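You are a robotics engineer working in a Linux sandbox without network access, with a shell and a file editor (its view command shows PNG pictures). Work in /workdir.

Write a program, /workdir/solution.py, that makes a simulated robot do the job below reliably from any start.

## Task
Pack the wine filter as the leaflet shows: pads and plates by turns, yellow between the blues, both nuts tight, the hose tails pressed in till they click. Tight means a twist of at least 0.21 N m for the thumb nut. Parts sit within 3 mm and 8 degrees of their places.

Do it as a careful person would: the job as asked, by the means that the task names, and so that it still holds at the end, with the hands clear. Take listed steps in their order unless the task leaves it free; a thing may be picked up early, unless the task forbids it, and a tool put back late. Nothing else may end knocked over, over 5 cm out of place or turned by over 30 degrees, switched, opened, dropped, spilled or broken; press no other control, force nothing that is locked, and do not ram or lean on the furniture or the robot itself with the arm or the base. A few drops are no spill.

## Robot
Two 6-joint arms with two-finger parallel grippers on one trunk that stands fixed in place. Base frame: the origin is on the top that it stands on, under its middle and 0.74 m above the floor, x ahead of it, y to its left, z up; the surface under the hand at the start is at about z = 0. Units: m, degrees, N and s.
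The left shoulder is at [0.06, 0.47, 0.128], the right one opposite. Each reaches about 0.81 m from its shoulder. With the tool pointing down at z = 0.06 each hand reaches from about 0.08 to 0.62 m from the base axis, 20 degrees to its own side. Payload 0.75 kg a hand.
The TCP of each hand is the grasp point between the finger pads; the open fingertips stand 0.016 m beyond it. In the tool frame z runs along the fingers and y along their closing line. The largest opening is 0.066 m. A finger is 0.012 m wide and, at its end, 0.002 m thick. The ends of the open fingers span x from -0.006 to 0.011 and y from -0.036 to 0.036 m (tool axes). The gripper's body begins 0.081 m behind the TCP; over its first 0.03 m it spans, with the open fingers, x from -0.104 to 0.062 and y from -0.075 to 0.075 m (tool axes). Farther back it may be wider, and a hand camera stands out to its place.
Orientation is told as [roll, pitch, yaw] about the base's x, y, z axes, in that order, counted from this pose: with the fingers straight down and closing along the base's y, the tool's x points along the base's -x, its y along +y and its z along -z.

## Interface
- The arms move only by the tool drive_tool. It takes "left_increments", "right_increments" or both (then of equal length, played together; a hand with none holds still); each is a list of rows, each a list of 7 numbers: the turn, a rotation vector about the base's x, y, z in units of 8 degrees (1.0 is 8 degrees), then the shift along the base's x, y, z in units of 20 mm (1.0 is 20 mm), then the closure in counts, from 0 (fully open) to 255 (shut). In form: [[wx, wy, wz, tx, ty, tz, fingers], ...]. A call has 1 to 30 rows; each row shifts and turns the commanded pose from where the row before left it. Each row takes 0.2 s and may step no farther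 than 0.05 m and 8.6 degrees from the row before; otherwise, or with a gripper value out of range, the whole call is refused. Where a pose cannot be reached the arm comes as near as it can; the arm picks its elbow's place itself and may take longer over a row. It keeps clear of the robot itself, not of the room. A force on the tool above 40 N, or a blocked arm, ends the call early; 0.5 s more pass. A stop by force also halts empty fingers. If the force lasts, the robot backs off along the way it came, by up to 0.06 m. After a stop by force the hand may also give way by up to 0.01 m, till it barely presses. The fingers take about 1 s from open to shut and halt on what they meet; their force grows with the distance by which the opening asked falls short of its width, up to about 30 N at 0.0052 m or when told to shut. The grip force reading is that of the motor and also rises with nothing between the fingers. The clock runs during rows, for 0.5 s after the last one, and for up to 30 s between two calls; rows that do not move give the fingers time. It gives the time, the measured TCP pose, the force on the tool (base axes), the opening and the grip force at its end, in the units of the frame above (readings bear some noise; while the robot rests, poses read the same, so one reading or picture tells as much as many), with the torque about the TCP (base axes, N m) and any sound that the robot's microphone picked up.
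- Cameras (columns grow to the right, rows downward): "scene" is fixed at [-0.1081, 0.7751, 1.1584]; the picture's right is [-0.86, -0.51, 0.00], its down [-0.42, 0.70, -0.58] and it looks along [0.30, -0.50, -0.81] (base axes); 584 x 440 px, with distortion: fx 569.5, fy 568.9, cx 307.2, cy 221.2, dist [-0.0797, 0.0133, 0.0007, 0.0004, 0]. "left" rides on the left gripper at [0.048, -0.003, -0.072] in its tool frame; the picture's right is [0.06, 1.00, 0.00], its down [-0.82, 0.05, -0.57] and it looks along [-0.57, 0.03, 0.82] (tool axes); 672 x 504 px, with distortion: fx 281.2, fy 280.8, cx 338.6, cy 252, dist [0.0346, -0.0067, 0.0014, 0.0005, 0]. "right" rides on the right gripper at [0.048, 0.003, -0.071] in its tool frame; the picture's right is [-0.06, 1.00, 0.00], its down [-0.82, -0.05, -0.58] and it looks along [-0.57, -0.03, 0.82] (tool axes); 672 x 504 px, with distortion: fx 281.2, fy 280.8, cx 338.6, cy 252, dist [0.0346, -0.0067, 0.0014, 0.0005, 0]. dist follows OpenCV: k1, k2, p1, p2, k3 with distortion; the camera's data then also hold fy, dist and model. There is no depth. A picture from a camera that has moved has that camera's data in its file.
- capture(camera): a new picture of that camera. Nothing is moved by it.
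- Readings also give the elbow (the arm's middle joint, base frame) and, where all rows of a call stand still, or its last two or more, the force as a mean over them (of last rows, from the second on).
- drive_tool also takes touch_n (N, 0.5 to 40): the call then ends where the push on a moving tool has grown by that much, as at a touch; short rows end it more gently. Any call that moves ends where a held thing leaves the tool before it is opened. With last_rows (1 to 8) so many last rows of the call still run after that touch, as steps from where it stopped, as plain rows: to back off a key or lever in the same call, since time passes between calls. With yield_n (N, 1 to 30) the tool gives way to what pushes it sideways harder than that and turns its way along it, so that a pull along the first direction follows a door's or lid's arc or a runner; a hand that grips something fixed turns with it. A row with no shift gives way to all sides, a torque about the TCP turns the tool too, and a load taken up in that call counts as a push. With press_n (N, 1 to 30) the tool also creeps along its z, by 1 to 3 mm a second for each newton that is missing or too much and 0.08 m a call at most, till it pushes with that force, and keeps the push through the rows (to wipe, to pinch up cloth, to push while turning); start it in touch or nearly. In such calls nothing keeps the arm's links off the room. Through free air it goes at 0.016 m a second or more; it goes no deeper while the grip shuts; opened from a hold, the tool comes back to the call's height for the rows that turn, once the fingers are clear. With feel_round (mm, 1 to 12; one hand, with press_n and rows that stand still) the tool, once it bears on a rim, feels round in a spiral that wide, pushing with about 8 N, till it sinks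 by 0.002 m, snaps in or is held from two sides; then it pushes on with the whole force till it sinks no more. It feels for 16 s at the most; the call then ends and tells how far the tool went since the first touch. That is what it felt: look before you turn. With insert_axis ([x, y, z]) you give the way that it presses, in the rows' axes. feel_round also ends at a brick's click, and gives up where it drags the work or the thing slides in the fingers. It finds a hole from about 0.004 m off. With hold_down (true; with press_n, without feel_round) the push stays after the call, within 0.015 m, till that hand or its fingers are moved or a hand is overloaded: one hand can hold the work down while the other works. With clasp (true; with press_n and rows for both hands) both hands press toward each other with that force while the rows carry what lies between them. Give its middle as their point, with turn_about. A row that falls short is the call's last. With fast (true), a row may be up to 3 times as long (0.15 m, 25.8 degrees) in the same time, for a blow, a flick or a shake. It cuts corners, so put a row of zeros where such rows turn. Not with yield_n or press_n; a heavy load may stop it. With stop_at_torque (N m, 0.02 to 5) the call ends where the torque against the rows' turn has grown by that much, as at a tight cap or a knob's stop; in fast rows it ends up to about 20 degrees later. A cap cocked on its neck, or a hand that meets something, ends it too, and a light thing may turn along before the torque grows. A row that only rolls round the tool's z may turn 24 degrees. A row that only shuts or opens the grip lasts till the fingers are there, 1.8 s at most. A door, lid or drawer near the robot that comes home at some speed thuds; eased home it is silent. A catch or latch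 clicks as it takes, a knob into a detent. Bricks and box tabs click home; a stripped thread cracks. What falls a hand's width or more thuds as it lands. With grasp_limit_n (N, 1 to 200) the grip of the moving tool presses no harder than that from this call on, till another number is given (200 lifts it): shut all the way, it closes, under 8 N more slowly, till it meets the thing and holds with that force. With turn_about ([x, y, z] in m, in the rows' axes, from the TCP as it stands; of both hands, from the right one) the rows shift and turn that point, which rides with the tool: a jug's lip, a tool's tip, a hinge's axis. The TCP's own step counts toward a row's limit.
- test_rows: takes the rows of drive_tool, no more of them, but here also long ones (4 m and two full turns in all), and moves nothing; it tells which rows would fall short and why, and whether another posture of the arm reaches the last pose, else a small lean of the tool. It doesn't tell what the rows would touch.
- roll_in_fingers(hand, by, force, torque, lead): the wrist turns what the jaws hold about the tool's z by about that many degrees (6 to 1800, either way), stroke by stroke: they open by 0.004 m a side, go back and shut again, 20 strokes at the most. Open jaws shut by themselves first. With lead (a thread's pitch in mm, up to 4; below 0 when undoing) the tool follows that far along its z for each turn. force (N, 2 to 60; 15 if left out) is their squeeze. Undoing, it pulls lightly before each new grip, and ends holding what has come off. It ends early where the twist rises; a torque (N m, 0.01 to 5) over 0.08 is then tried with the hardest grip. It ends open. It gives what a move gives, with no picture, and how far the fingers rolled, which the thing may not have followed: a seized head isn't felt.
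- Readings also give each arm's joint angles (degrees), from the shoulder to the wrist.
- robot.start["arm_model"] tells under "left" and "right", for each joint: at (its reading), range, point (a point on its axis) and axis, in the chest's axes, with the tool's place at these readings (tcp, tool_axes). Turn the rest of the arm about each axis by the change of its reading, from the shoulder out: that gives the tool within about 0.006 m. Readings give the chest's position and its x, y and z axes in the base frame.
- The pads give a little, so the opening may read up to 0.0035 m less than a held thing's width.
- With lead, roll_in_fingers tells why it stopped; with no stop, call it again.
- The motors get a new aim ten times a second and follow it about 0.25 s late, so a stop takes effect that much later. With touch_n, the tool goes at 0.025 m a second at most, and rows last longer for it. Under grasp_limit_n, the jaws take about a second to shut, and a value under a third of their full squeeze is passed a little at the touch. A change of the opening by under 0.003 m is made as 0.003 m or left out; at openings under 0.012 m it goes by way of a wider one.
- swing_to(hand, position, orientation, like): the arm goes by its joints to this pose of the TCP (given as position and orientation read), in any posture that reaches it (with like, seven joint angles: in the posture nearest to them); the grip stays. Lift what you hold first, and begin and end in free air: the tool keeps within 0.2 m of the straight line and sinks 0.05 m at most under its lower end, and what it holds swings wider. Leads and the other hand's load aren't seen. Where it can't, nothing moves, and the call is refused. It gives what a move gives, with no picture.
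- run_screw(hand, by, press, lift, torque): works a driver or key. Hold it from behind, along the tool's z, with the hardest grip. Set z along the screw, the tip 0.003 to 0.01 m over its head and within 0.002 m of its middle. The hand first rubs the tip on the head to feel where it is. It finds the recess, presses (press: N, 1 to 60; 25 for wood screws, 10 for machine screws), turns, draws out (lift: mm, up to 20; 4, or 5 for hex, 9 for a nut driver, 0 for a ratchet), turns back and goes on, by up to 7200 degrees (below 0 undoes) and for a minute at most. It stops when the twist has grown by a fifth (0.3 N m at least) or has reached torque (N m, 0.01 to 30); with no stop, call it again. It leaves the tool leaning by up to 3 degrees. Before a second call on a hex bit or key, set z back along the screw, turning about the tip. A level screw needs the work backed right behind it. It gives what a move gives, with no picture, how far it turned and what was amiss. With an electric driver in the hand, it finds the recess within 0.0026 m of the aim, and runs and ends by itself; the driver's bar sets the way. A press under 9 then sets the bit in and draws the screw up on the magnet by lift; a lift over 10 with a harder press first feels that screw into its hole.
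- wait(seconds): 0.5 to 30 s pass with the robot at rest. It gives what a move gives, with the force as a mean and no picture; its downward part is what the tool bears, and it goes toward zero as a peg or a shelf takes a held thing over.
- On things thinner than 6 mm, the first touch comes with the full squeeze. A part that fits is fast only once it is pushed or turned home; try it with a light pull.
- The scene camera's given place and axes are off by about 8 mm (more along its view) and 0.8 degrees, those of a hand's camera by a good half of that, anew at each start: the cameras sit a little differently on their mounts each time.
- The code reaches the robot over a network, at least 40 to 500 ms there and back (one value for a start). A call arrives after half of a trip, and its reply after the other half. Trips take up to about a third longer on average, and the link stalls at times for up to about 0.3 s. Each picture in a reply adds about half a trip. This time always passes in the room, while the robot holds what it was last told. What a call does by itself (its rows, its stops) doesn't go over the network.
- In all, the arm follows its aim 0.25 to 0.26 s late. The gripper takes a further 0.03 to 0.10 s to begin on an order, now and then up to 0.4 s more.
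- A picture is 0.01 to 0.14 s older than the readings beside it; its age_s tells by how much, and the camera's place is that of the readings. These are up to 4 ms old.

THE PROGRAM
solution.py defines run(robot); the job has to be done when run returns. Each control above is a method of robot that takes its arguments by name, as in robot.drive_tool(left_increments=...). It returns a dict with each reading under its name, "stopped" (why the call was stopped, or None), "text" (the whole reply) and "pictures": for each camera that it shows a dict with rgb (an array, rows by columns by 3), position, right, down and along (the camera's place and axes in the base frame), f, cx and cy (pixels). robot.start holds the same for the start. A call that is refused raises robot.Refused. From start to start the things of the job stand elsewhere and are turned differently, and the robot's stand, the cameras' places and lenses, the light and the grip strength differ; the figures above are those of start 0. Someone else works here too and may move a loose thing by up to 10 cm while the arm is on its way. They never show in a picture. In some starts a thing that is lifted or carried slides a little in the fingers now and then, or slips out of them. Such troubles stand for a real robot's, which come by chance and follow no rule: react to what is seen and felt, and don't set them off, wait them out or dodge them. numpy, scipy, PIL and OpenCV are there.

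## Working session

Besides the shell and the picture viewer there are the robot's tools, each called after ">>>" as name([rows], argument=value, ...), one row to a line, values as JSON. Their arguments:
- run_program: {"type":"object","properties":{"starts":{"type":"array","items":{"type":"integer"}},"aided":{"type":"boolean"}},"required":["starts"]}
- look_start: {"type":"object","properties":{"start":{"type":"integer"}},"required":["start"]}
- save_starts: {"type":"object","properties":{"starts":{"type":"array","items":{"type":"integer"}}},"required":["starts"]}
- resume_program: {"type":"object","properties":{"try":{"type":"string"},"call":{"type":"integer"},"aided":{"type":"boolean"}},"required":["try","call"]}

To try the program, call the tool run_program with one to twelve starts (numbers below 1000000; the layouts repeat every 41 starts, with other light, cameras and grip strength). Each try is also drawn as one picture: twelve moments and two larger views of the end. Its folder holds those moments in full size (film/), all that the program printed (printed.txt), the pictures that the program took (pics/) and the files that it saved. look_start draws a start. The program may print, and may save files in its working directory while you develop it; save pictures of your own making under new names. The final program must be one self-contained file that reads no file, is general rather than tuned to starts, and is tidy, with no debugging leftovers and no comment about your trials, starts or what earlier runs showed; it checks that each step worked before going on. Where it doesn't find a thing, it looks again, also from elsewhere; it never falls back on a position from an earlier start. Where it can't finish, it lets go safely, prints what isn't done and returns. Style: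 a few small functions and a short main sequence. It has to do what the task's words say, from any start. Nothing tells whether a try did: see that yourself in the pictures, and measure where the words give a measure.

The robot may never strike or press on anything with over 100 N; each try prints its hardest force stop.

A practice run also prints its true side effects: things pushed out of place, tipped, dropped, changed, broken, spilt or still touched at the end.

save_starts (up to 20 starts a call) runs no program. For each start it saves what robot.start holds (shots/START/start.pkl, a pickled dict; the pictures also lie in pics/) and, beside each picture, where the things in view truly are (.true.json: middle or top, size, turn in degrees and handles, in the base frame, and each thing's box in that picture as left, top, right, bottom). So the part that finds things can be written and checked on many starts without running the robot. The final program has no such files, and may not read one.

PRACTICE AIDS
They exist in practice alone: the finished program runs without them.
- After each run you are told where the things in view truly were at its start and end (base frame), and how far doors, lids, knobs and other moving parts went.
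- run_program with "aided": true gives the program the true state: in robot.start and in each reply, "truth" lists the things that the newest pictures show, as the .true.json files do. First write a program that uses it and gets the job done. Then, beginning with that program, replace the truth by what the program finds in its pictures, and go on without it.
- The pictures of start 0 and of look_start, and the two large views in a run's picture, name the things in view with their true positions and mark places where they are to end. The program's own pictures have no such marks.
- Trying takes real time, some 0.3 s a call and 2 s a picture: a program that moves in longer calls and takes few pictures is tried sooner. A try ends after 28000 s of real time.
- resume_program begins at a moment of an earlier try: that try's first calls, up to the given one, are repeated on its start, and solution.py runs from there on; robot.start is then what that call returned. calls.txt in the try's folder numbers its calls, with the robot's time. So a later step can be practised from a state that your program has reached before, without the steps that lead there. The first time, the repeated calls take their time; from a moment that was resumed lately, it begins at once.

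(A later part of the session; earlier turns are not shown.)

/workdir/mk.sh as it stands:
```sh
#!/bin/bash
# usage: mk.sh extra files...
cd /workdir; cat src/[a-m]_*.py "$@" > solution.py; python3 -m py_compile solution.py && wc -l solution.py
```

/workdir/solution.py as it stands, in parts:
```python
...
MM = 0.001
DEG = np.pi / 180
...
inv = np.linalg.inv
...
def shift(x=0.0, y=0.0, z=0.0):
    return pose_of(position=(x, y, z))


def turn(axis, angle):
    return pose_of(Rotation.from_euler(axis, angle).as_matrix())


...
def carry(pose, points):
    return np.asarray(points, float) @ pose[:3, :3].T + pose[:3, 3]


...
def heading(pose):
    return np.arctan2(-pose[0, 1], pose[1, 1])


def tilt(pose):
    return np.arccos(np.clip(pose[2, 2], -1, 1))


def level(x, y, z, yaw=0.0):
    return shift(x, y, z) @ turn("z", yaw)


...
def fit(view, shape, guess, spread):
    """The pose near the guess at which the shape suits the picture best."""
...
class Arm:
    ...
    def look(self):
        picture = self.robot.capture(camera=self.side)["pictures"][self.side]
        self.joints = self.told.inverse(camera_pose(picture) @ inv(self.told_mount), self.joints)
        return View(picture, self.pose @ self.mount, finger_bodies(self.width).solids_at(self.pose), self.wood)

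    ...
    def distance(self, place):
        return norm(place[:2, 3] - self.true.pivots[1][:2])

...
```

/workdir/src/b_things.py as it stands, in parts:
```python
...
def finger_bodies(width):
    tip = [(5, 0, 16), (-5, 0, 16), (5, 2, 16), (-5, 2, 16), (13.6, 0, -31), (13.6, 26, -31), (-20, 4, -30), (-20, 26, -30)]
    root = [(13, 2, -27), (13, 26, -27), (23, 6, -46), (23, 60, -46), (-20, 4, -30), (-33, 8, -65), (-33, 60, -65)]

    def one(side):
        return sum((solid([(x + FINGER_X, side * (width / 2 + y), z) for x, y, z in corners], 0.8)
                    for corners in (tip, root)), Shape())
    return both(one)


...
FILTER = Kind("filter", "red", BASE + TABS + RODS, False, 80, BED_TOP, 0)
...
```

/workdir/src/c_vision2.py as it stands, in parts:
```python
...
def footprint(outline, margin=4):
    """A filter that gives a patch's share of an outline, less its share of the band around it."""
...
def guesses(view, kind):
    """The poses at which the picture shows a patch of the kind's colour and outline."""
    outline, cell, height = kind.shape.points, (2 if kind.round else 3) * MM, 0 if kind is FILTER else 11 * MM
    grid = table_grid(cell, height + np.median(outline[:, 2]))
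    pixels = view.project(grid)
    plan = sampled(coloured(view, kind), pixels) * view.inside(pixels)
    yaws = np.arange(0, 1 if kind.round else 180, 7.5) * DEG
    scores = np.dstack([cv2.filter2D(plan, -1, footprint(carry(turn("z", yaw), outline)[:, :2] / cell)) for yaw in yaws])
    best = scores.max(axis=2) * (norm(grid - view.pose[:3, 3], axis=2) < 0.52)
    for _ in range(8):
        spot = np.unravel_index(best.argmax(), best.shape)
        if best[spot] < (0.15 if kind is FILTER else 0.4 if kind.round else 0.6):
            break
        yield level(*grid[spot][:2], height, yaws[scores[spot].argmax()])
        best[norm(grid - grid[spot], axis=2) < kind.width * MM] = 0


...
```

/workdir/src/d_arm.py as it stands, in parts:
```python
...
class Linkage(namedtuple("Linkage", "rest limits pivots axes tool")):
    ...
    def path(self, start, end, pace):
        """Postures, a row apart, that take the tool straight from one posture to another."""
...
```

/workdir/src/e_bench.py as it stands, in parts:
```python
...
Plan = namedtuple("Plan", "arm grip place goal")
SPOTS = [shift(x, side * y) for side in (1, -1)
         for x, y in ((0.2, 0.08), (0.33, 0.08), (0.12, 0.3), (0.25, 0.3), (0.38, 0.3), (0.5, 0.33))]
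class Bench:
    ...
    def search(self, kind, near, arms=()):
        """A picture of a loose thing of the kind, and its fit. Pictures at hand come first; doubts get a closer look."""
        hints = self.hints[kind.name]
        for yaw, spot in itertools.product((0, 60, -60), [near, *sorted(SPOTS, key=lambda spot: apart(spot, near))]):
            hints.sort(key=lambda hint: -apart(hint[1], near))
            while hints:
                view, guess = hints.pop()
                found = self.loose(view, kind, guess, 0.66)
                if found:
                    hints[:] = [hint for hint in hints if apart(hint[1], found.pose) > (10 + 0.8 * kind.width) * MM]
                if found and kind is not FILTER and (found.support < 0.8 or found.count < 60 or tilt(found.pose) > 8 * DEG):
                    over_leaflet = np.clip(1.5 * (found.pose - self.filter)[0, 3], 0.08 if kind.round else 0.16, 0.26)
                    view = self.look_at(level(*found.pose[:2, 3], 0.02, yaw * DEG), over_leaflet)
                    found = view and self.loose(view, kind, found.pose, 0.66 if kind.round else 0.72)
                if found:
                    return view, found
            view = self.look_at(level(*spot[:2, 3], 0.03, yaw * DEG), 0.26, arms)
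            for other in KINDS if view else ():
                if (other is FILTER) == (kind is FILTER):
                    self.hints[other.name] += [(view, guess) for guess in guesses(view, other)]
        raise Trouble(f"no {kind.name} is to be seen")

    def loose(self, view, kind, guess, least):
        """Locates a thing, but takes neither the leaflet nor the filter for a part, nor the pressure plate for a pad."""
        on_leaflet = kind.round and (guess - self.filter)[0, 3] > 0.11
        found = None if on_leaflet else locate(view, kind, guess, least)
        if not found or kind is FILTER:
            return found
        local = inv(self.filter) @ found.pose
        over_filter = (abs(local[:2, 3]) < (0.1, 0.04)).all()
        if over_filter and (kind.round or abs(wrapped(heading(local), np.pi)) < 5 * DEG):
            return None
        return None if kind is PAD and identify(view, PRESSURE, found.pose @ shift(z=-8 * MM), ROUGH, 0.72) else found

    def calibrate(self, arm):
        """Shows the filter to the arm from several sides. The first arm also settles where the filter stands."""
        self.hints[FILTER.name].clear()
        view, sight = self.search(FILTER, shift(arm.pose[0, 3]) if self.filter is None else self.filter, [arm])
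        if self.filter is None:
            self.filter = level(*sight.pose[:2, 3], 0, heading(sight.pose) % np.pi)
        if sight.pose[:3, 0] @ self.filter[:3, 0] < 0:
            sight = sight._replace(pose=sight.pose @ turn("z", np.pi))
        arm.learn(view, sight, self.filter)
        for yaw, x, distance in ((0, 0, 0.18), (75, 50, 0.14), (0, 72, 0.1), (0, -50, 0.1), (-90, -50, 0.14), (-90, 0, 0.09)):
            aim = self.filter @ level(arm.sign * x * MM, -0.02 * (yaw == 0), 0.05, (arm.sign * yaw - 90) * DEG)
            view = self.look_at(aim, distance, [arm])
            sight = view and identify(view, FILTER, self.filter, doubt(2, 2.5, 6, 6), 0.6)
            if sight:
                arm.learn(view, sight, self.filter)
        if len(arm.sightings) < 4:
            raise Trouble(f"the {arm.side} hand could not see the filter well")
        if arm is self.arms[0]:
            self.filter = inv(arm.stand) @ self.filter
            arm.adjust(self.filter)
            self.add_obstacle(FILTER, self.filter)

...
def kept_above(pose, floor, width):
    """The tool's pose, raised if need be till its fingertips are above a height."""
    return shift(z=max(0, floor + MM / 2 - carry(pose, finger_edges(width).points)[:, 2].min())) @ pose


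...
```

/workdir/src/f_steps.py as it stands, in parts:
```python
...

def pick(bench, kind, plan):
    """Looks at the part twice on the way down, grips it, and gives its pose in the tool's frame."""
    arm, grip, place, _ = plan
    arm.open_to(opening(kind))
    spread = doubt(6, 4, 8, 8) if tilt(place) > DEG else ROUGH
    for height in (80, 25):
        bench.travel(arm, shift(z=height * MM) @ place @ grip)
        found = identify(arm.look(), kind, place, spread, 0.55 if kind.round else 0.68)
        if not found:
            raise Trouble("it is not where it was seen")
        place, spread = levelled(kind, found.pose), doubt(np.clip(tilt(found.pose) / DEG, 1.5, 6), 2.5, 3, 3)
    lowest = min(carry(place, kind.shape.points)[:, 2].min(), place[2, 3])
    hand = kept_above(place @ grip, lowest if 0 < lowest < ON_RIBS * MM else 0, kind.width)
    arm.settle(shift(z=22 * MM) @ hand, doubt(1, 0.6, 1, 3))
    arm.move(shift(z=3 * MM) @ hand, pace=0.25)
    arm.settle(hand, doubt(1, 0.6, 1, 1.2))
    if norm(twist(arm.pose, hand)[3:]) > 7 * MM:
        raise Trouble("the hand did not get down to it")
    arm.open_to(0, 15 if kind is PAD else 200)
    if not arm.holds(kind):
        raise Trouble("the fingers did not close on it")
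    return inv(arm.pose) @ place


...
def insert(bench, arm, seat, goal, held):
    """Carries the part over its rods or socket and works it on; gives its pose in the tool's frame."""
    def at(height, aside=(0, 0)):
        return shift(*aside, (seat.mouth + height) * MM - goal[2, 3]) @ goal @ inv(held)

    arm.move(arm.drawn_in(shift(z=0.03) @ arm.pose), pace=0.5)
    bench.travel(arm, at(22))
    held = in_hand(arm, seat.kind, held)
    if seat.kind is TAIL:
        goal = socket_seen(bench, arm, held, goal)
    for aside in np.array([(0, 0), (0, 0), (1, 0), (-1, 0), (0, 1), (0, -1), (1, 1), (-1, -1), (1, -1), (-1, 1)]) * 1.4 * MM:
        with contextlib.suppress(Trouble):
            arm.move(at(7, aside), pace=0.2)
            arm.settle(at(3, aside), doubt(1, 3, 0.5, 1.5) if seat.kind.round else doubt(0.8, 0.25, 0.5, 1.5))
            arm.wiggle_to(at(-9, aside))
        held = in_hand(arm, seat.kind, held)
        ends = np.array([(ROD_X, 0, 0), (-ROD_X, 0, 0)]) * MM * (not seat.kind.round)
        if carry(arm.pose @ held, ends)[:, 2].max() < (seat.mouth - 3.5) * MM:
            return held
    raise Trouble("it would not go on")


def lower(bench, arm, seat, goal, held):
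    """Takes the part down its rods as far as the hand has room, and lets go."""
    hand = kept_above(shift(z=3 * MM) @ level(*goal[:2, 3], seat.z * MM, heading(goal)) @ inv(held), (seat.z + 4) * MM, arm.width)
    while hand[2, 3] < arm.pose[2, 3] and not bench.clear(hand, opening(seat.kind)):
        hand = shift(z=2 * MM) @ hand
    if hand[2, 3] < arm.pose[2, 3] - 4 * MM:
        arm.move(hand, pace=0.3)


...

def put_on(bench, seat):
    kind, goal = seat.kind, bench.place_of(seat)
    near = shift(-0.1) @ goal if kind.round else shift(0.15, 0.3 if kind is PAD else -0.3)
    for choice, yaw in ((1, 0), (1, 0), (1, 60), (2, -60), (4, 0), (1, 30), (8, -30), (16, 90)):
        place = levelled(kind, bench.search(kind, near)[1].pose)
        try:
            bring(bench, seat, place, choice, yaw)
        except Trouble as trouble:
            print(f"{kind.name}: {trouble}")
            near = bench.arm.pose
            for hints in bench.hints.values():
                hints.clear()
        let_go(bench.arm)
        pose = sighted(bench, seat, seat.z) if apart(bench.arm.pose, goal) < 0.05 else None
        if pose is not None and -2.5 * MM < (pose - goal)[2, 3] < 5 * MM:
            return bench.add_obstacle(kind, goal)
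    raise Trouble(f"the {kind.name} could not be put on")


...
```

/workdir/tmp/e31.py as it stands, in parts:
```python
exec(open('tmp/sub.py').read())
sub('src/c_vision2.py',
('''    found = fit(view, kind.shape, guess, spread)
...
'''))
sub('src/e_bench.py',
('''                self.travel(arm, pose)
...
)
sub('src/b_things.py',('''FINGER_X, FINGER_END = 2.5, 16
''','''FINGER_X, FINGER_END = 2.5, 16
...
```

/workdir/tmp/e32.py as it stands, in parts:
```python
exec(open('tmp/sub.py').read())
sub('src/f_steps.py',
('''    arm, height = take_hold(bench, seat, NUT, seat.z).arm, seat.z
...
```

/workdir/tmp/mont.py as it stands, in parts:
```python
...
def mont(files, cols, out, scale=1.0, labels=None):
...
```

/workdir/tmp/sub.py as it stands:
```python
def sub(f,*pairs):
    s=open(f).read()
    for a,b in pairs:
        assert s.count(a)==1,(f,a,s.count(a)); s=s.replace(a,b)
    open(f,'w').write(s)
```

```bash
cd /workdir && cat > tmp/e33.py <<'E'
exec(open('tmp/sub.py').read())
sub('src/b_things.py',
('''    tip = [(5, 0, 16), (-5, 0, 16), (5, 2, 16), (-5, 2, 16), (13.6, 0, -31), (13.6, 26, -31), (-20, 4, -30), (-20, 26, -30)]
''','''    tip = [(5, 0, 16), (-5, 0, 16), (5, 2, 16), (-5, 2, 16),
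           (13.6, 0, -31), (13.6, 26, -31), (-20, 4, -30), (-20, 26, -30)]
'''))
sub('src/c_vision2.py',
('''    scores = np.dstack([cv2.filter2D(plan, -1, footprint(carry(turn("z", yaw), outline)[:, :2] / cell)) for yaw in yaws])
''','''    outlines = [carry(turn("z", yaw), outline)[:, :2] / cell for yaw in yaws]
    scores = np.dstack([cv2.filter2D(plan, -1, footprint(turned)) for turned in outlines])
'''))
sub('src/e_bench.py',
('''"""A picture of a loose thing of the kind, and its fit. Pictures at hand come first; doubts get a closer look."""''',
 '''"""A picture of a loose thing and its fit. Pictures at hand come first; doubts get a closer look."""'''),
('''                if found and kind is not FILTER and (found.support < 0.8 or found.count < 60 or tilt(found.pose) > 8 * DEG):
''','''                unsure = found and (found.support < 0.8 or found.count < 60 or tilt(found.pose) > 8 * DEG)
                if unsure and kind is not FILTER:
'''),
('''"""Locates a thing, but takes neither the leaflet nor the filter for a part, nor the pressure plate for a pad."""''',
 '''"""Locates a thing, but takes neither leaflet nor filter for a part, nor the pressure plate for a pad."""'''),
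('''        for yaw, x, distance in ((0, 0, 0.18), (75, 50, 0.14), (0, 72, 0.1), (0, -50, 0.1), (-90, -50, 0.14), (-90, 0, 0.09)):
''','''        for yaw, x, distance in FILTER_SIGHTS:
'''),
('''SPOTS = [shift''','''# The sights that an arm takes of the filter: the hand's turn (degrees), its place along the filter (mm), its distance.
FILTER_SIGHTS = (0, 0, 0.18), (75, 50, 0.14), (0, 72, 0.1), (0, -50, 0.1), (-90, -50, 0.14), (-90, 0, 0.09)
# The spots from which the hands' cameras cover the table.
SPOTS = [shift'''))
sub('src/f_steps.py',
('''    for aside in np.array([(0, 0), (0, 0), (1, 0), (-1, 0), (0, 1), (0, -1), (1, 1), (-1, -1), (1, -1), (-1, 1)]) * 1.4 * MM:
''','''    for aside in FEELING_ROUND:
'''),
('''def pick(bench, kind, plan):''','''FEELING_ROUND = 1.4 * MM * np.array([(0, 0), (0, 0), (1, 0), (-1, 0), (0, 1), (0, -1),
                                     (1, 1), (-1, -1), (1, -1), (-1, 1)])


def pick(bench, kind, plan):'''),
('''    hand = kept_above(shift(z=3 * MM) @ level(*goal[:2, 3], seat.z * MM, heading(goal)) @ inv(held), (seat.z + 4) * MM, arm.width)
''','''    part = level(*goal[:2, 3], (seat.z + 3) * MM, heading(goal))
    hand = kept_above(part @ inv(held), (seat.z + 4) * MM, arm.width)
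'''),
('''def put_on(bench, seat):
''','''def put_on(bench, seat):
    """Fetches a part till it is seen in its seat; after a miss it is sought anew and gripped another way."""
'''))
E
python3 tmp/e33.py && ./mk.sh && awk 'length>120' solution.py | wc -l && cp solution.py /tmp/final_v1.py
```

```text
1111 solution.py
0
```

>>> run_program(starts=[29,32,35,37,38,39,55,60,63,52,56,64])

```text
start 29: the program ran to its end; ended at 1047 s after 575 calls; force stops 0; side effects: none; picture: runs/033_start29/film.png
truly, at the start (base frame, m): filter pad middle [0.095, 0.27, 0.018], turned -70.0 degrees; blue filter plate middle [0.22, -0.27, 0.02], turned -73.0 degrees; filter pad middle [0.176, 0.3, 0.018], turned -70.0 degrees; yellow filter plate middle [0.387, -0.22, 0.02], turned -73.0 degrees; filter pad middle [0.258, 0.331, 0.018], turned -70.0 degrees; blue filter plate middle [0.304, -0.245, 0.02], turned -73.0 degrees; filter pad middle [0.34, 0.361, 0.018], turned -70.0 degrees; pressure plate middle [0.47, -0.194, 0.028], turned -73.0 degrees; thick washer middle [0.138, 0.083, 0.018], turned -82.0 degrees; thick washer middle [0.161, -0.068, 0.018], turned -82.0 degrees; thumb nut middle [0.13, 0.14, 0.016], turned -82.0 degrees; hose tail middle [0.146, 0.031, 0.033], turned -82.0 degrees; thumb nut middle [0.169, -0.125, 0.016], turned -82.0 degrees; hose tail middle [0.153, -0.016, 0.033], turned -82.0 degrees; plate rest middle [0.345, -0.232, 0.008], turned -73.0 degrees; pad rest middle [0.217, 0.316, 0.008], turned -70.0 degrees
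truly, at the end (base frame, m): filter pad middle [0.297, 0.022, 0.044], turned -78.0 degrees; blue filter plate middle [0.298, 0.021, 0.038], turned -78.0 degrees; filter pad middle [0.298, 0.02, 0.032], turned -78.0 degrees; yellow filter plate middle [0.298, 0.02, 0.05], turned -78.0 degrees; filter pad middle [0.297, 0.02, 0.056], turned -78.0 degrees; blue filter plate middle [0.298, 0.021, 0.062], turned -78.0 degrees; filter pad middle [0.297, 0.02, 0.068], turned -78.0 degrees; pressure plate middle [0.297, 0.021, 0.082], turned -78.0 degrees; thick washer middle [0.282, 0.091, 0.084], turned -79.0 degrees; thick washer middle [0.314, -0.05, 0.084], turned -77.0 degrees; thumb nut middle [0.283, 0.091, 0.094], turned -57.0 degrees; hose tail middle [0.292, 0.045, 0.107], turned -78.0 degrees; thumb nut middle [0.313, -0.049, 0.094], turned -51.0 degrees; hose tail middle [0.302, -0.002, 0.107], turned -73.0 degrees; pad rest middle [0.217, 0.316, 0.008], turned -70.0 degrees; plate rest middle [0.345, -0.232, 0.008], turned -73.0 degrees
thumb nut: tight at 0.34 N m
thumb nut: tight at 0.34 N m
The filter is packed.

start 32: the program ran to its end; ended at 1061 s after 620 calls; force stops 0; side effects: none; picture: runs/033_start32/film.png
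truly, at the start (base frame, m): filter pad middle [0.222, 0.39, 0.018], turned -104.0 degrees; blue filter plate middle [0.17, -0.186, 0.02], turned -87.0 degrees; filter pad middle [0.306, 0.369, 0.018], turned -104.0 degrees; yellow filter plate middle [0.344, -0.176, 0.02], turned -87.0 degrees; filter pad middle [0.391, 0.348, 0.018], turned -104.0 degrees; blue filter plate middle [0.257, -0.181, 0.02], turned -87.0 degrees; filter pad middle [0.475, 0.328, 0.018], turned -104.0 degrees; pressure plate middle [0.431, -0.171, 0.028], turned -87.0 degrees; thick washer middle [0.269, 0.188, 0.018], turned -105.0 degrees; thick washer middle [0.229, 0.041, 0.018], turned -105.0 degrees; thumb nut middle [0.284, 0.244, 0.016], turned -105.0 degrees; hose tail middle [0.255, 0.137, 0.033], turned -105.0 degrees; thumb nut middle [0.214, -0.015, 0.016], turned -105.0 degrees; hose tail middle [0.243, 0.091, 0.033], turned -105.0 degrees; pad rest middle [0.349, 0.359, 0.008], turned -104.0 degrees; fittings block middle [0.249, 0.114, 0.01], turned -105.0 degrees
truly, at the end (base frame, m): filter pad middle [0.35, 0.084, 0.032], turned -99.0 degrees; blue filter plate middle [0.352, 0.084, 0.038], turned -99.0 degrees; filter pad middle [0.352, 0.084, 0.044], turned -99.0 degrees; yellow filter plate middle [0.351, 0.083, 0.05], turned -99.0 degrees; filter pad middle [0.351, 0.083, 0.056], turned -99.0 degrees; blue filter plate middle [0.35, 0.083, 0.062], turned -99.0 degrees; filter pad middle [0.35, 0.083, 0.068], turned -99.0 degrees; pressure plate middle [0.351, 0.083, 0.082], turned -99.0 degrees; thick washer middle [0.363, 0.155, 0.084], turned -107.0 degrees; thumb nut middle [0.362, 0.155, 0.094], turned -85.0 degrees; hose tail middle [0.347, 0.06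, 0.107], turned -108.0 degrees; thumb nut middle [0.339, 0.012, 0.094], turned -74.0 degrees; hose tail middle [0.354, 0.107, 0.107], turned -107.0 degrees; pad rest middle [0.348, 0.359, 0.008], turned -104.0 degrees; plate rest middle [0.301, -0.179, 0.008], turned -87.0 degrees; fittings block middle [0.248, 0.116, 0.01], turned -105.0 degrees
thumb nut: tight at 0.33 N m
thumb nut: tight at 0.35 N m
The filter is packed.

start 35: the program ran to its end; ended at 1386 s after 781 calls; force stops 0; side effects: none; picture: runs/033_start35/film.png
truly, at the start (base frame, m): filter pad middle [0.108, 0.263, 0.018], turned -93.0 degrees; blue filter plate middle [0.328, -0.365, 0.02], turned -83.0 degrees; filter pad middle [0.195, 0.258, 0.018], turned -93.0 degrees; yellow filter plate middle [0.501, -0.345, 0.02], turned -83.0 degrees; filter pad middle [0.281, 0.253, 0.018], turned -93.0 degrees; blue filter plate middle [0.414, -0.355, 0.02], turned -83.0 degrees; filter pad middle [0.368, 0.247, 0.018], turned -93.0 degrees; pressure plate middle [0.587, -0.335, 0.028], turned -83.0 degrees; thick washer middle [0.244, 0.042, 0.018], turned -77.0 degrees; thick washer middle [0.278, -0.106, 0.018], turned -77.0 degrees; thumb nut middle [0.231, 0.099, 0.016], turned -77.0 degrees; hose tail middle [0.256, -0.009, 0.033], turned -77.0 degrees; thumb nut middle [0.291, -0.163, 0.016], turned -77.0 degrees; hose tail middle [0.266, -0.055, 0.033], turned -77.0 degrees; fittings block middle [0.261, -0.032, 0.01], turned -77.0 degrees; pad rest middle [0.238, 0.255, 0.008], turned -93.0 degrees
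truly, at the end (base frame, m): filter pad middle [0.366, -0.035, 0.032], turned 98.0 degrees; blue filter plate middle [0.368, -0.034, 0.038], turned -82.0 degrees; filter pad middle [0.366, -0.036, 0.044], turned -82.0 degrees; yellow filter plate middle [0.367, -0.035, 0.05], turned -82.0 degrees; filter pad middle [0.367, -0.035, 0.055], turned -82.0 degrees; blue filter plate middle [0.366, -0.034, 0.061], turned -82.0 degrees; filter pad middle [0.367, -0.035, 0.067], turned -82.0 degrees; pressure plate middle [0.366, -0.035, 0.081], turned -82.0 degrees; thick washer middle [0.358, 0.036, 0.083], turned -71.0 degrees; thumb nut middle [0.357, 0.036, 0.093], turned -140.0 degrees; hose tail middle [0.363, -0.011, 0.107], turned -119.0 degrees; thumb nut middle [0.377, -0.106, 0.093], turned -144.0 degrees; hose tail middle [0.37, -0.058, 0.107], turned -75.0 degrees; pad rest middle [0.238, 0.255, 0.008], turned -93.0 degrees; plate rest middle [0.457, -0.35, 0.008], turned -83.0 degrees; fittings block middle [0.261, -0.034, 0.01], turned -77.0 degrees
thumb nut: tight at 0.35 N m
thumb nut: tight at 0.34 N m
The filter is packed.

start 37: the program ran to its end; ended at 1165 s after 647 calls; force stops 0; side effects: none; picture: runs/033_start37/film.png
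truly, at the start (base frame, m): filter pad middle [0.3, 0.314, 0.018], turned -98.0 degrees; blue filter plate middle [0.146, -0.275, 0.02], turned -108.0 degrees; filter pad middle [0.386, 0.303, 0.018], turned -98.0 degrees; yellow filter plate middle [0.312, -0.328, 0.02], turned -108.0 degrees; filter pad middle [0.472, 0.291, 0.018], turned -98.0 degrees; blue filter plate middle [0.229, -0.301, 0.02], turned -108.0 degrees; filter pad middle [0.559, 0.28, 0.018], turned -98.0 degrees; pressure plate middle [0.395, -0.355, 0.028], turned -108.0 degrees; thick washer middle [0.235, 0.058, 0.018], turned -90.0 degrees; thick washer middle [0.234, -0.094, 0.018], turned -90.0 degrees; thumb nut middle [0.236, 0.116, 0.016], turned -90.0 degrees; hose tail middle [0.235, 0.006, 0.033], turned -90.0 degrees; thumb nut middle [0.251, -0.159, 0.016], turned -122.0 degrees; hose tail middle [0.235, -0.042, 0.033], turned -90.0 degrees; fittings block middle [0.235, -0.018, 0.01], turned -90.0 degrees; plate rest middle [0.271, -0.315, 0.008], turned -108.0 degrees
truly, at the end (base frame, m): filter pad middle [0.323, -0.011, 0.032], turned -97.0 degrees; blue filter plate middle [0.323, -0.011, 0.038], turned -97.0 degrees; filter pad middle [0.322, -0.011, 0.044], turned -97.0 degrees; yellow filter plate middle [0.323, -0.011, 0.05], turned -97.0 degrees; filter pad middle [0.323, -0.012, 0.056], turned -97.0 degrees; blue filter plate middle [0.323, -0.011, 0.062], turned -97.0 degrees; filter pad middle [0.323, -0.012, 0.068], turned -97.0 degrees; pressure plate middle [0.323, -0.01, 0.082], turned -97.0 degrees; thick washer middle [0.331, 0.061, 0.084], turned -91.0 degrees; thick washer middle [0.314, -0.082, 0.084], turned -92.0 degrees; thumb nut middle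 [0.331, 0.061, 0.094], turned -90.0 degrees; hose tail middle [0.326, 0.014, 0.107], turned -99.0 degrees; thumb nut middle [0.314, -0.082, 0.094], turned -100.0 degrees; hose tail middle [0.32, -0.034, 0.107], turned -88.0 degrees; plate rest middle [0.271, -0.315, 0.008], turned -108.0 degrees; pad rest middle [0.429, 0.297, 0.008], turned -98.0 degrees
thumb nut: tight at 0.35 N m
thumb nut: tight at 0.33 N m
The filter is packed.

start 38: the program ran to its end; ended at 1069 s after 599 calls; force stops 0; side effects: none; picture: runs/033_start38/film.png
truly, at the start (base frame, m): filter pad middle [0.253, 0.347, 0.018], turned -82.0 degrees; blue filter plate middle [0.077, -0.168, 0.02], turned -115.0 degrees; filter pad middle [0.339, 0.36, 0.018], turned -82.0 degrees; yellow filter plate middle [0.234, -0.243, 0.02], turned -115.0 degrees; filter pad middle [0.425, 0.373, 0.018], turned -82.0 degrees; blue filter plate middle [0.156, -0.205, 0.02], turned -115.0 degrees; filter pad middle [0.511, 0.385, 0.018], turned -82.0 degrees; pressure plate middle [0.313, -0.28, 0.028], turned -115.0 degrees; thick washer middle [0.203, 0.163, 0.018], turned -98.0 degrees; thick washer middle [0.181, 0.012, 0.018], turned -98.0 degrees; thumb nut middle [0.211, 0.22, 0.016], turned -98.0 degrees; hose tail middle [0.195, 0.111, 0.033], turned -98.0 degrees; thumb nut middle [0.191, -0.058, 0.016], turned -168.0 degrees; hose tail middle [0.189, 0.064, 0.033], turned -98.0 degrees; pad rest middle [0.382, 0.366, 0.008], turned -82.0 degrees; leaflet middle [0.562, -0.092, 0.133], turned -98.0 degrees
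truly, at the end (base frame, m): filter pad middle [0.298, 0.06, 0.032], turned -102.0 degrees; blue filter plate middle [0.298, 0.061, 0.062], turned -102.0 degrees; filter pad middle [0.299, 0.06, 0.044], turned -102.0 degrees; yellow filter plate middle [0.298, 0.06, 0.05], turned -102.0 degrees; filter pad middle [0.299, 0.06, 0.056], turned -102.0 degrees; blue filter plate middle [0.298, 0.06, 0.038], turned 78.0 degrees; filter pad middle [0.298, 0.06, 0.068], turned -102.0 degrees; pressure plate middle [0.298, 0.061, 0.082], turned -102.0 degrees; thick washer middle [0.313, 0.13, 0.084], turned -80.0 degrees; thumb nut middle [0.314, 0.13, 0.094], turned -68.0 degrees; hose tail middle [0.293, 0.037, 0.107], turned -105.0 degrees; thumb nut middle [0.283, -0.01, 0.094], turned -131.0 degrees; hose tail middle [0.303, 0.084, 0.107], turned -101.0 degrees; pad rest middle [0.382, 0.366, 0.008], turned -82.0 degrees; plate rest middle [0.195, -0.224, 0.008], turned -115.0 degrees; fittings block middle [0.192, 0.088, 0.01], turned -98.0 degrees
thumb nut: tight at 0.35 N m
thumb nut: tight at 0.35 N m
The filter is packed.

start 39: the program ran to its end; ended at 1213 s after 636 calls; force stops 0; side effects: none; picture: runs/033_start39/film.png
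truly, at the start (base frame, m): filter pad middle [0.259, 0.3, 0.018], turned -81.0 degrees; blue filter plate middle [0.213, -0.243, 0.02], turned -94.0 degrees; filter pad middle [0.345, 0.313, 0.018], turned -81.0 degrees; yellow filter plate middle [0.387, -0.256, 0.02], turned -94.0 degrees; filter pad middle [0.431, 0.327, 0.018], turned -81.0 degrees; blue filter plate middle [0.3, -0.249, 0.02], turned -94.0 degrees; filter pad middle [0.517, 0.34, 0.018], turned -81.0 degrees; pressure plate middle [0.474, -0.262, 0.028], turned -94.0 degrees; thick washer middle [0.147, 0.089, 0.018], turned -54.0 degrees; thick washer middle [0.236, -0.034, 0.018], turned -54.0 degrees; thumb nut middle [0.113, 0.136, 0.016], turned -54.0 degrees; hose tail middle [0.177, 0.047, 0.033], turned -54.0 degrees; thumb nut middle [0.27, -0.081, 0.016], turned -54.0 degrees; hose tail middle [0.205, 0.008, 0.033], turned -54.0 degrees; fittings block middle [0.191, 0.027, 0.01], turned -54.0 degrees; pad rest middle [0.388, 0.32, 0.008], turned -81.0 degrees
truly, at the end (base frame, m): blue filter plate middle [0.345, 0.046, 0.038], turned -81.0 degrees; yellow filter plate middle [0.345, 0.045, 0.05], turned -81.0 degrees; blue filter plate middle [0.344, 0.046, 0.062], turned 99.0 degrees; filter pad middle [0.344, 0.047, 0.068], turned -81.0 degrees; pressure plate middle [0.345, 0.046, 0.082], turned -81.0 degrees; thick washer middle [0.334, 0.117, 0.084], turned -54.0 degrees; thick washer middle [0.356, -0.026, 0.084], turned -51.0 degrees; thumb nut middle [0.334, 0.117, 0.094], turned -45.0 degrees; hose tail middle [0.349, 0.023, 0.107], turned -54.0 degrees; thumb nut middle [0.356, -0.025, 0.094], turned -31.0 degrees; hose tail middle [0.341, 0.07, 0.107], turned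 -53.0 degrees; pad rest middle [0.388, 0.32, 0.008], turned -81.0 degrees; plate rest middle [0.343, -0.253, 0.008], turned -94.0 degrees; fittings block middle [0.19, 0.029, 0.01], turned -54.0 degrees
thumb nut: tight at 0.38 N m
thumb nut: tight at 0.40 N m
The filter is packed.

start 55: the program ran to its end; ended at 1235 s after 718 calls; force stops 0; side effects: none; picture: runs/033_start55/film.png
truly, at the start (base frame, m): filter pad middle [0.275, 0.301, 0.018], turned -75.0 degrees; blue filter plate middle [0.121, -0.246, 0.02], turned -93.0 degrees; filter pad middle [0.359, 0.324, 0.018], turned -75.0 degrees; yellow filter plate middle [0.294, -0.256, 0.02], turned -93.0 degrees; filter pad middle [0.443, 0.347, 0.018], turned -75.0 degrees; blue filter plate middle [0.208, -0.251, 0.02], turned -93.0 degrees; filter pad middle [0.527, 0.37, 0.018], turned -75.0 degrees; pressure plate middle [0.381, -0.261, 0.028], turned -93.0 degrees; thick washer middle [0.244, 0.098, 0.018], turned -100.0 degrees; thick washer middle [0.219, -0.052, 0.018], turned -100.0 degrees; thumb nut middle [0.276, 0.165, 0.016], turned -123.0 degrees; hose tail middle [0.235, 0.047, 0.033], turned -100.0 degrees; thumb nut middle [0.209, -0.109, 0.016], turned -100.0 degrees; hose tail middle [0.227, -0.001, 0.033], turned -100.0 degrees; fittings block middle [0.231, 0.023, 0.01], turned -100.0 degrees; pad rest middle [0.401, 0.336, 0.008], turned -75.0 degrees
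truly, at the end (base frame, m): filter pad middle [0.324, 0.017, 0.032], turned -89.0 degrees; blue filter plate middle [0.323, 0.016, 0.038], turned -89.0 degrees; filter pad middle [0.325, 0.016, 0.044], turned -89.0 degrees; yellow filter plate middle [0.325, 0.016, 0.05], turned -90.0 degrees; filter pad middle [0.324, 0.016, 0.056], turned -90.0 degrees; blue filter plate middle [0.323, 0.016, 0.062], turned -89.0 degrees; filter pad middle [0.325, 0.016, 0.068], turned -89.0 degrees; pressure plate middle [0.324, 0.017, 0.082], turned -89.0 degrees; thick washer middle [0.325, -0.055, 0.084], turned -102.0 degrees; thumb nut middle [0.323, 0.088, 0.094], turned 78.0 degrees; hose tail middle [0.324, 0.041, 0.107], turned -104.0 degrees; thumb nut middle [0.325, -0.056, 0.094], turned -87.0 degrees; hose tail middle [0.325, -0.007, 0.107], turned -99.0 degrees; pad rest middle [0.401, 0.336, 0.008], turned -75.0 degrees; plate rest middle [0.251, -0.254, 0.008], turned -93.0 degrees; fittings block middle [0.227, 0.019, 0.01], turned -98.0 degrees
thumb nut: it does not sit in the fingers
thumb nut: it would not go on
thumb nut: tight at 0.35 N m
thumb nut: tight at 0.36 N m
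The filter is packed.

start 60: the program ran to its end; ended at 1010 s after 586 calls; force stops 0; side effects: none; picture: runs/033_start60/film.png
truly, at the start (base frame, m): filter pad middle [0.226, 0.448, 0.018], turned -81.0 degrees; blue filter plate middle [0.163, -0.094, 0.02], turned -113.0 degrees; filter pad middle [0.312, 0.462, 0.018], turned -81.0 degrees; yellow filter plate middle [0.323, -0.163, 0.02], turned -113.0 degrees; filter pad middle [0.398, 0.475, 0.018], turned -81.0 degrees; blue filter plate middle [0.243, -0.128, 0.02], turned -113.0 degrees; filter pad middle [0.484, 0.489, 0.018], turned -81.0 degrees; pressure plate middle [0.403, -0.198, 0.028], turned -113.0 degrees; thick washer middle [0.277, 0.246, 0.018], turned -90.0 degrees; thick washer middle [0.278, 0.094, 0.018], turned -90.0 degrees; thumb nut middle [0.277, 0.304, 0.016], turned -90.0 degrees; hose tail middle [0.278, 0.194, 0.033], turned -90.0 degrees; thumb nut middle [0.299, 0.013, 0.012], turned -122.0 degrees; hose tail middle [0.278, 0.146, 0.033], turned -90.0 degrees; fittings block middle [0.278, 0.17, 0.01], turned -90.0 degrees; pad rest middle [0.355, 0.468, 0.008], turned -81.0 degrees
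truly, at the end (base frame, m): filter pad middle [0.385, 0.154, 0.044], turned -97.0 degrees; blue filter plate middle [0.385, 0.153, 0.038], turned -97.0 degrees; filter pad middle [0.385, 0.153, 0.032], turned -97.0 degrees; yellow filter plate middle [0.386, 0.153, 0.05], turned -96.0 degrees; filter pad middle [0.386, 0.153, 0.056], turned -96.0 degrees; blue filter plate middle [0.385, 0.153, 0.062], turned -96.0 degrees; filter pad middle [0.385, 0.153, 0.068], turned -96.0 degrees; pressure plate middle [0.385, 0.154, 0.082], turned -96.0 degrees; thick washer middle [0.394, 0.225, 0.084], turned -74.0 degrees; thumb nut middle [0.394, 0.225, 0.094], turned -69.0 degrees; hose tail middle [0.388, 0.178, 0.107], turned -89.0 degrees; thumb nut middle [0.377, 0.082, 0.094], turned -25.0 degrees; hose tail middle [0.383, 0.13, 0.107], turned -90.0 degrees; pad rest middle [0.355, 0.468, 0.008], turned -81.0 degrees; fittings block middle [0.276, 0.174, 0.01], turned -90.0 degrees; plate rest middle [0.283, -0.146, 0.008], turned -113.0 degrees
thumb nut: tight at 0.36 N m
thumb nut: tight at 0.33 N m
The filter is packed.

start 63: the program ran to its end; ended at 1155 s after 583 calls; force stops 0; side effects: none; picture: runs/033_start63/film.png
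truly, at the start (base frame, m): filter pad middle [0.136, 0.202, 0.018], turned -94.0 degrees; blue filter plate middle [0.238, -0.406, 0.02], turned -72.0 degrees; filter pad middle [0.223, 0.196, 0.018], turned -94.0 degrees; yellow filter plate middle [0.403, -0.351, 0.02], turned -72.0 degrees; filter pad middle [0.309, 0.19, 0.018], turned -94.0 degrees; blue filter plate middle [0.321, -0.378, 0.02], turned -72.0 degrees; filter pad middle [0.396, 0.184, 0.018], turned -94.0 degrees; pressure plate middle [0.486, -0.324, 0.028], turned -72.0 degrees; thick washer middle [0.249, -0.007, 0.018], turned -88.0 degrees; thick washer middle [0.255, -0.159, 0.018], turned -88.0 degrees; thumb nut middle [0.247, 0.051, 0.016], turned -88.0 degrees; hose tail middle [0.251, -0.059, 0.033], turned -88.0 degrees; thumb nut middle [0.257, -0.217, 0.016], turned -88.0 degrees; hose tail middle [0.253, -0.107, 0.033], turned -88.0 degrees; pad rest middle [0.266, 0.193, 0.008], turned -94.0 degrees; fittings block middle [0.252, -0.083, 0.01], turned -88.0 degrees
truly, at the end (base frame, m): filter pad middle [0.371, -0.078, 0.032], turned 93.0 degrees; blue filter plate middle [0.37, -0.077, 0.038], turned -87.0 degrees; filter pad middle [0.372, -0.078, 0.044], turned -87.0 degrees; yellow filter plate middle [0.371, -0.076, 0.05], turned -87.0 degrees; filter pad middle [0.372, -0.078, 0.056], turned -87.0 degrees; blue filter plate middle [0.372, -0.076, 0.062], turned -87.0 degrees; filter pad middle [0.371, -0.077, 0.068], turned -87.0 degrees; pressure plate middle [0.371, -0.076, 0.082], turned -87.0 degrees; thick washer middle [0.367, -0.005, 0.084], turned -87.0 degrees; thick washer middle [0.374, -0.149, 0.084], turned -87.0 degrees; thumb nut middle [0.375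, -0.149, 0.094], turned -54.0 degrees; hose tail middle [0.37, -0.052, 0.107], turned -76.0 degrees; thumb nut middle [0.367, -0.005, 0.094], turned -60.0 degrees; hose tail middle [0.373, -0.1, 0.107], turned -83.0 degrees; plate rest middle [0.362, -0.365, 0.008], turned -72.0 degrees; pad rest middle [0.266, 0.193, 0.008], turned -94.0 degrees
thumb nut: tight at 0.38 N m
thumb nut: tight at 0.33 N m
The filter is packed.

start 52: the program ran to its end; ended at 1107 s after 616 calls; force stops 0; side effects: none; picture: runs/033_start52/film.png
truly, at the start (base frame, m): filter pad middle [0.253, 0.306, 0.018], turned -91.0 degrees; blue filter plate middle [0.128, -0.273, 0.02], turned -96.0 degrees; filter pad middle [0.34, 0.304, 0.018], turned -91.0 degrees; yellow filter plate middle [0.301, -0.29, 0.02], turned -96.0 degrees; filter pad middle [0.427, 0.302, 0.018], turned -91.0 degrees; blue filter plate middle [0.215, -0.282, 0.02], turned -96.0 degrees; filter pad middle [0.514, 0.301, 0.018], turned -91.0 degrees; pressure plate middle [0.388, -0.298, 0.028], turned -96.0 degrees; thick washer middle [0.179, 0.112, 0.018], turned -89.0 degrees; thick washer middle [0.181, -0.04, 0.018], turned -89.0 degrees; thumb nut middle [0.178, 0.17, 0.016], turned -89.0 degrees; hose tail middle [0.18, 0.06, 0.033], turned -89.0 degrees; thumb nut middle [0.171, -0.122, 0.013], turned 71.0 degrees; hose tail middle [0.18, 0.012, 0.033], turned -89.0 degrees; pad rest middle [0.383, 0.303, 0.008], turned -91.0 degrees; leaflet middle [0.611, -0.045, 0.133], turned -102.0 degrees
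truly, at the end (base frame, m): filter pad middle [0.289, 0.023, 0.032], turned -102.0 degrees; blue filter plate middle [0.289, 0.022, 0.038], turned -102.0 degrees; filter pad middle [0.29, 0.023, 0.044], turned -102.0 degrees; yellow filter plate middle [0.289, 0.022, 0.05], turned 78.0 degrees; filter pad middle [0.289, 0.022, 0.056], turned -102.0 degrees; blue filter plate middle [0.289, 0.022, 0.062], turned 78.0 degrees; filter pad middle [0.289, 0.023, 0.068], turned -102.0 degrees; pressure plate middle [0.289, 0.023, 0.082], turned 78.0 degrees; hose tail middle [0.294, 0.047, 0.107], turned -89.0 degrees; thumb nut middle [0.274, -0.048, 0.094], turned -169.0 degrees; hose tail middle [0.284, 0.0, 0.107], turned -105.0 degrees; plate rest middle [0.258, -0.286, 0.008], turned -96.0 degrees; pad rest middle [0.383, 0.303, 0.008], turned -91.0 degrees; fittings block middle [0.179, 0.039, 0.01], turned -89.0 degrees
thumb nut: tight at 0.35 N m
thumb nut: tight at 0.34 N m
The filter is packed.

start 56: the program ran to its end; ended at 1038 s after 597 calls; force stops 0; side effects: none; picture: runs/033_start56/film.png
truly, at the start (base frame, m): filter pad middle [0.169, 0.268, 0.018], turned -80.0 degrees; blue filter plate middle [0.236, -0.31, 0.02], turned -85.0 degrees; filter pad middle [0.255, 0.282, 0.018], turned -80.0 degrees; yellow filter plate middle [0.409, -0.296, 0.02], turned -85.0 degrees; filter pad middle [0.34, 0.297, 0.018], turned -80.0 degrees; blue filter plate middle [0.323, -0.303, 0.02], turned -85.0 degrees; filter pad middle [0.426, 0.311, 0.018], turned -80.0 degrees; pressure plate middle [0.496, -0.289, 0.028], turned -85.0 degrees; thick washer middle [0.152, 0.011, 0.018], turned -58.0 degrees; thick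 washer middle [0.233, -0.117, 0.018], turned -58.0 degrees; thumb nut middle [0.122, 0.06, 0.016], turned -58.0 degrees; hose tail middle [0.18, -0.033, 0.033], turned -58.0 degrees; thumb nut middle [0.264, -0.167, 0.016], turned -58.0 degrees; hose tail middle [0.206, -0.073, 0.033], turned -58.0 degrees; pad rest middle [0.297, 0.29, 0.008], turned -80.0 degrees; fittings block middle [0.193, -0.053, 0.01], turned -58.0 degrees
truly, at the end (base frame, m): filter pad middle [0.315, -0.031, 0.032], turned -82.0 degrees; blue filter plate middle [0.315, -0.031, 0.038], turned -82.0 degrees; filter pad middle [0.315, -0.031, 0.044], turned -82.0 degrees; yellow filter plate middle [0.316, -0.03, 0.05], turned -82.0 degrees; filter pad middle [0.315, -0.031, 0.056], turned -82.0 degrees; blue filter plate middle [0.316, -0.031, 0.062], turned -82.0 degrees; filter pad middle [0.316, -0.032, 0.068], turned -82.0 degrees; pressure plate middle [0.315, -0.032, 0.082], turned -82.0 degrees; thick washer middle [0.305, 0.04, 0.084], turned -59.0 degrees; thick washer middle [0.326, -0.102, 0.084], turned -60.0 degrees; thumb nut middle [0.306, 0.04, 0.094], turned -43.0 degrees; hose tail middle [0.312, -0.008, 0.107], turned -62.0 degrees; thumb nut middle [0.325, -0.102, 0.094], turned -32.0 degrees; hose tail middle [0.319, -0.056, 0.107], turned -48.0 degrees; pad rest middle [0.297, 0.29, 0.008], turned -80.0 degrees; plate rest middle [0.366, -0.3, 0.008], turned -85.0 degrees
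thumb nut: tight at 0.36 N m
thumb nut: tight at 0.39 N m
The filter is packed.

start 64: the program ran to its end; ended at 1254 s after 660 calls; force stops 0; side effects: none; picture: runs/033_start64/film.png
truly, at the start (base frame, m): filter pad middle [0.089, 0.252, 0.018], turned -80.0 degrees; blue filter plate middle [0.261, -0.251, 0.02], turned -77.0 degrees; filter pad middle [0.175, 0.266, 0.018], turned -80.0 degrees; yellow filter plate middle [0.43, -0.212, 0.02], turned -77.0 degrees; filter pad middle [0.261, 0.281, 0.018], turned -80.0 degrees; blue filter plate middle [0.345, -0.231, 0.02], turned -77.0 degrees; filter pad middle [0.346, 0.295, 0.018], turned -80.0 degrees; pressure plate middle [0.503, -0.126, 0.027], turned -71.0 degrees; thick washer middle [0.115, 0.061, 0.018], turned -54.0 degrees; thick washer middle [0.204, -0.061, 0.018], turned -54.0 degrees; thumb nut middle [0.08, 0.108, 0.016], turned -54.0 degrees; hose tail middle [0.145, 0.019, 0.033], turned -54.0 degrees; thumb nut middle [0.239, -0.108, 0.016], turned -54.0 degrees; hose tail middle [0.174, -0.02, 0.033], turned -54.0 degrees; plate rest middle [0.388, -0.222, 0.008], turned -77.0 degrees; pad rest middle [0.218, 0.273, 0.008], turned -80.0 degrees
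truly, at the end (base frame, m): filter pad middle [0.29, 0.017, 0.044], turned -78.0 degrees; blue filter plate middle [0.291, 0.018, 0.038], turned -78.0 degrees; filter pad middle [0.29, 0.018, 0.032], turned 102.0 degrees; yellow filter plate middle [0.291, 0.017, 0.05], turned -78.0 degrees; filter pad middle [0.292, 0.018, 0.056], turned 101.0 degrees; blue filter plate middle [0.291, 0.018, 0.062], turned -78.0 degrees; filter pad middle [0.292, 0.017, 0.068], turned 102.0 degrees; pressure plate middle [0.29, 0.018, 0.082], turned -78.0 degrees; thick washer middle [0.305, -0.053, 0.084], turned -51.0 degrees; thumb nut middle [0.306, -0.053, 0.094], turned -13.0 degrees; hose tail middle [0.286, 0.041, 0.107], turned -58.0 degrees; thumb nut middle [0.277, 0.088, 0.094], turned -17.0 degrees; hose tail middle [0.295, -0.006, 0.107], turned -48.0 degrees; pad rest middle [0.218, 0.273, 0.008], turned -80.0 degrees; plate rest middle [0.389, -0.221, 0.008], turned -77.0 degrees; stabiliser tub middle [0.529, 0.643, 0.04], turned -66.0 degrees
pressure plate: the hand did not get down to it
pressure plate: the hand did not get down to it
thumb nut: tight at 0.34 N m
thumb nut: tight at 0.34 N m
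The filter is packed.
```

View /workdir/runs/033_start52/film.png

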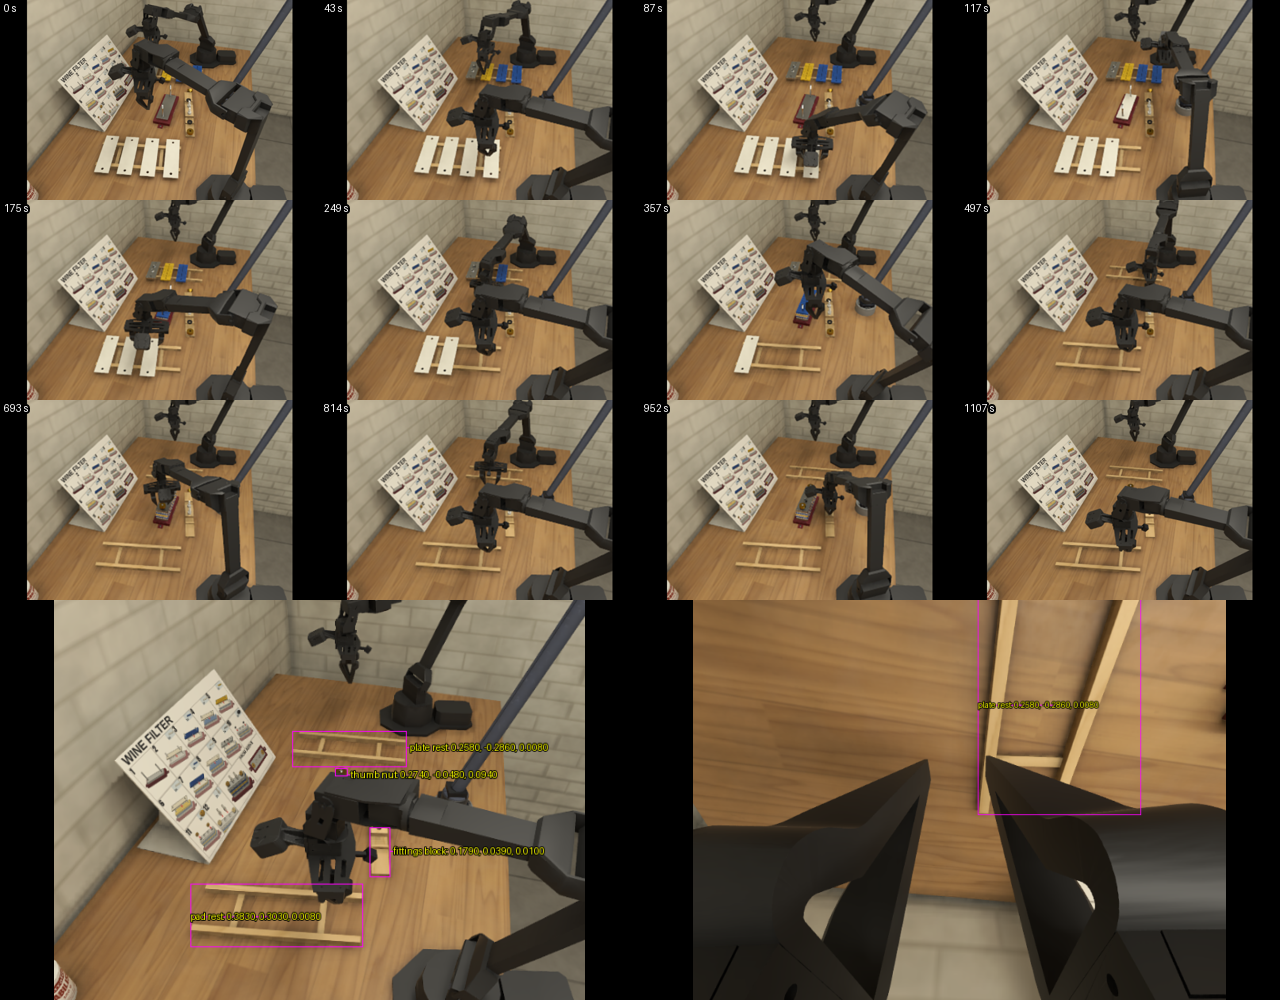

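```bash
cd /workdir && ls runs/033_start52 runs/033_start52/film; ls runs/033_start52/pics | tail -8; ls runs/033_start52/pics | wc -l; df -h /workdir | tail -1
```

```text
runs/033_start52:
calls.txt
film
film.png
pics
printed.txt
solution.py

runs/033_start52/film:
00_0s.png
01_43s.png
02_87s.png
03_117s.png
04_175s.png
05_249s.png
06_357s.png
07_497s.png
08_693s.png
09_814s.png
10_952s.png
11_1107s.png
641_right.json
641_right.png
644_right.json
644_right.png
647_right.json
647_right.png
661_right.json
661_right.png
242
/dev/vda        252G  7.3G   74G   9% /
```

```bash
cd /workdir && cat > tmp/lastpics.py <<'E'
import sys,glob,cv2,os,numpy as np
sys.path.insert(0,'tmp'); from mont import mont
run=sys.argv[1]; fs=sorted(glob.glob(f'runs/{run}/pics/*.png'),key=lambda f:int(os.path.basename(f).split('_')[0]))
ims=[]
for i in map(int,sys.argv[3:]):
    im=cv2.imread(fs[i]); cv2.putText(im,f'{i} '+os.path.basename(fs[i]),(4,20),0,.7,(255,255,0),2); ims.append(cv2.resize(im,None,fx=2/int(sys.argv[2]),fy=2/int(sys.argv[2]),interpolation=cv2.INTER_AREA))
mont(ims,int(sys.argv[2]),'tmp/o.png')
E
python3 tmp/lastpics.py 033_start52 3 -20 -19 -18 -12 -10 -2
```

```text
(no output)
```

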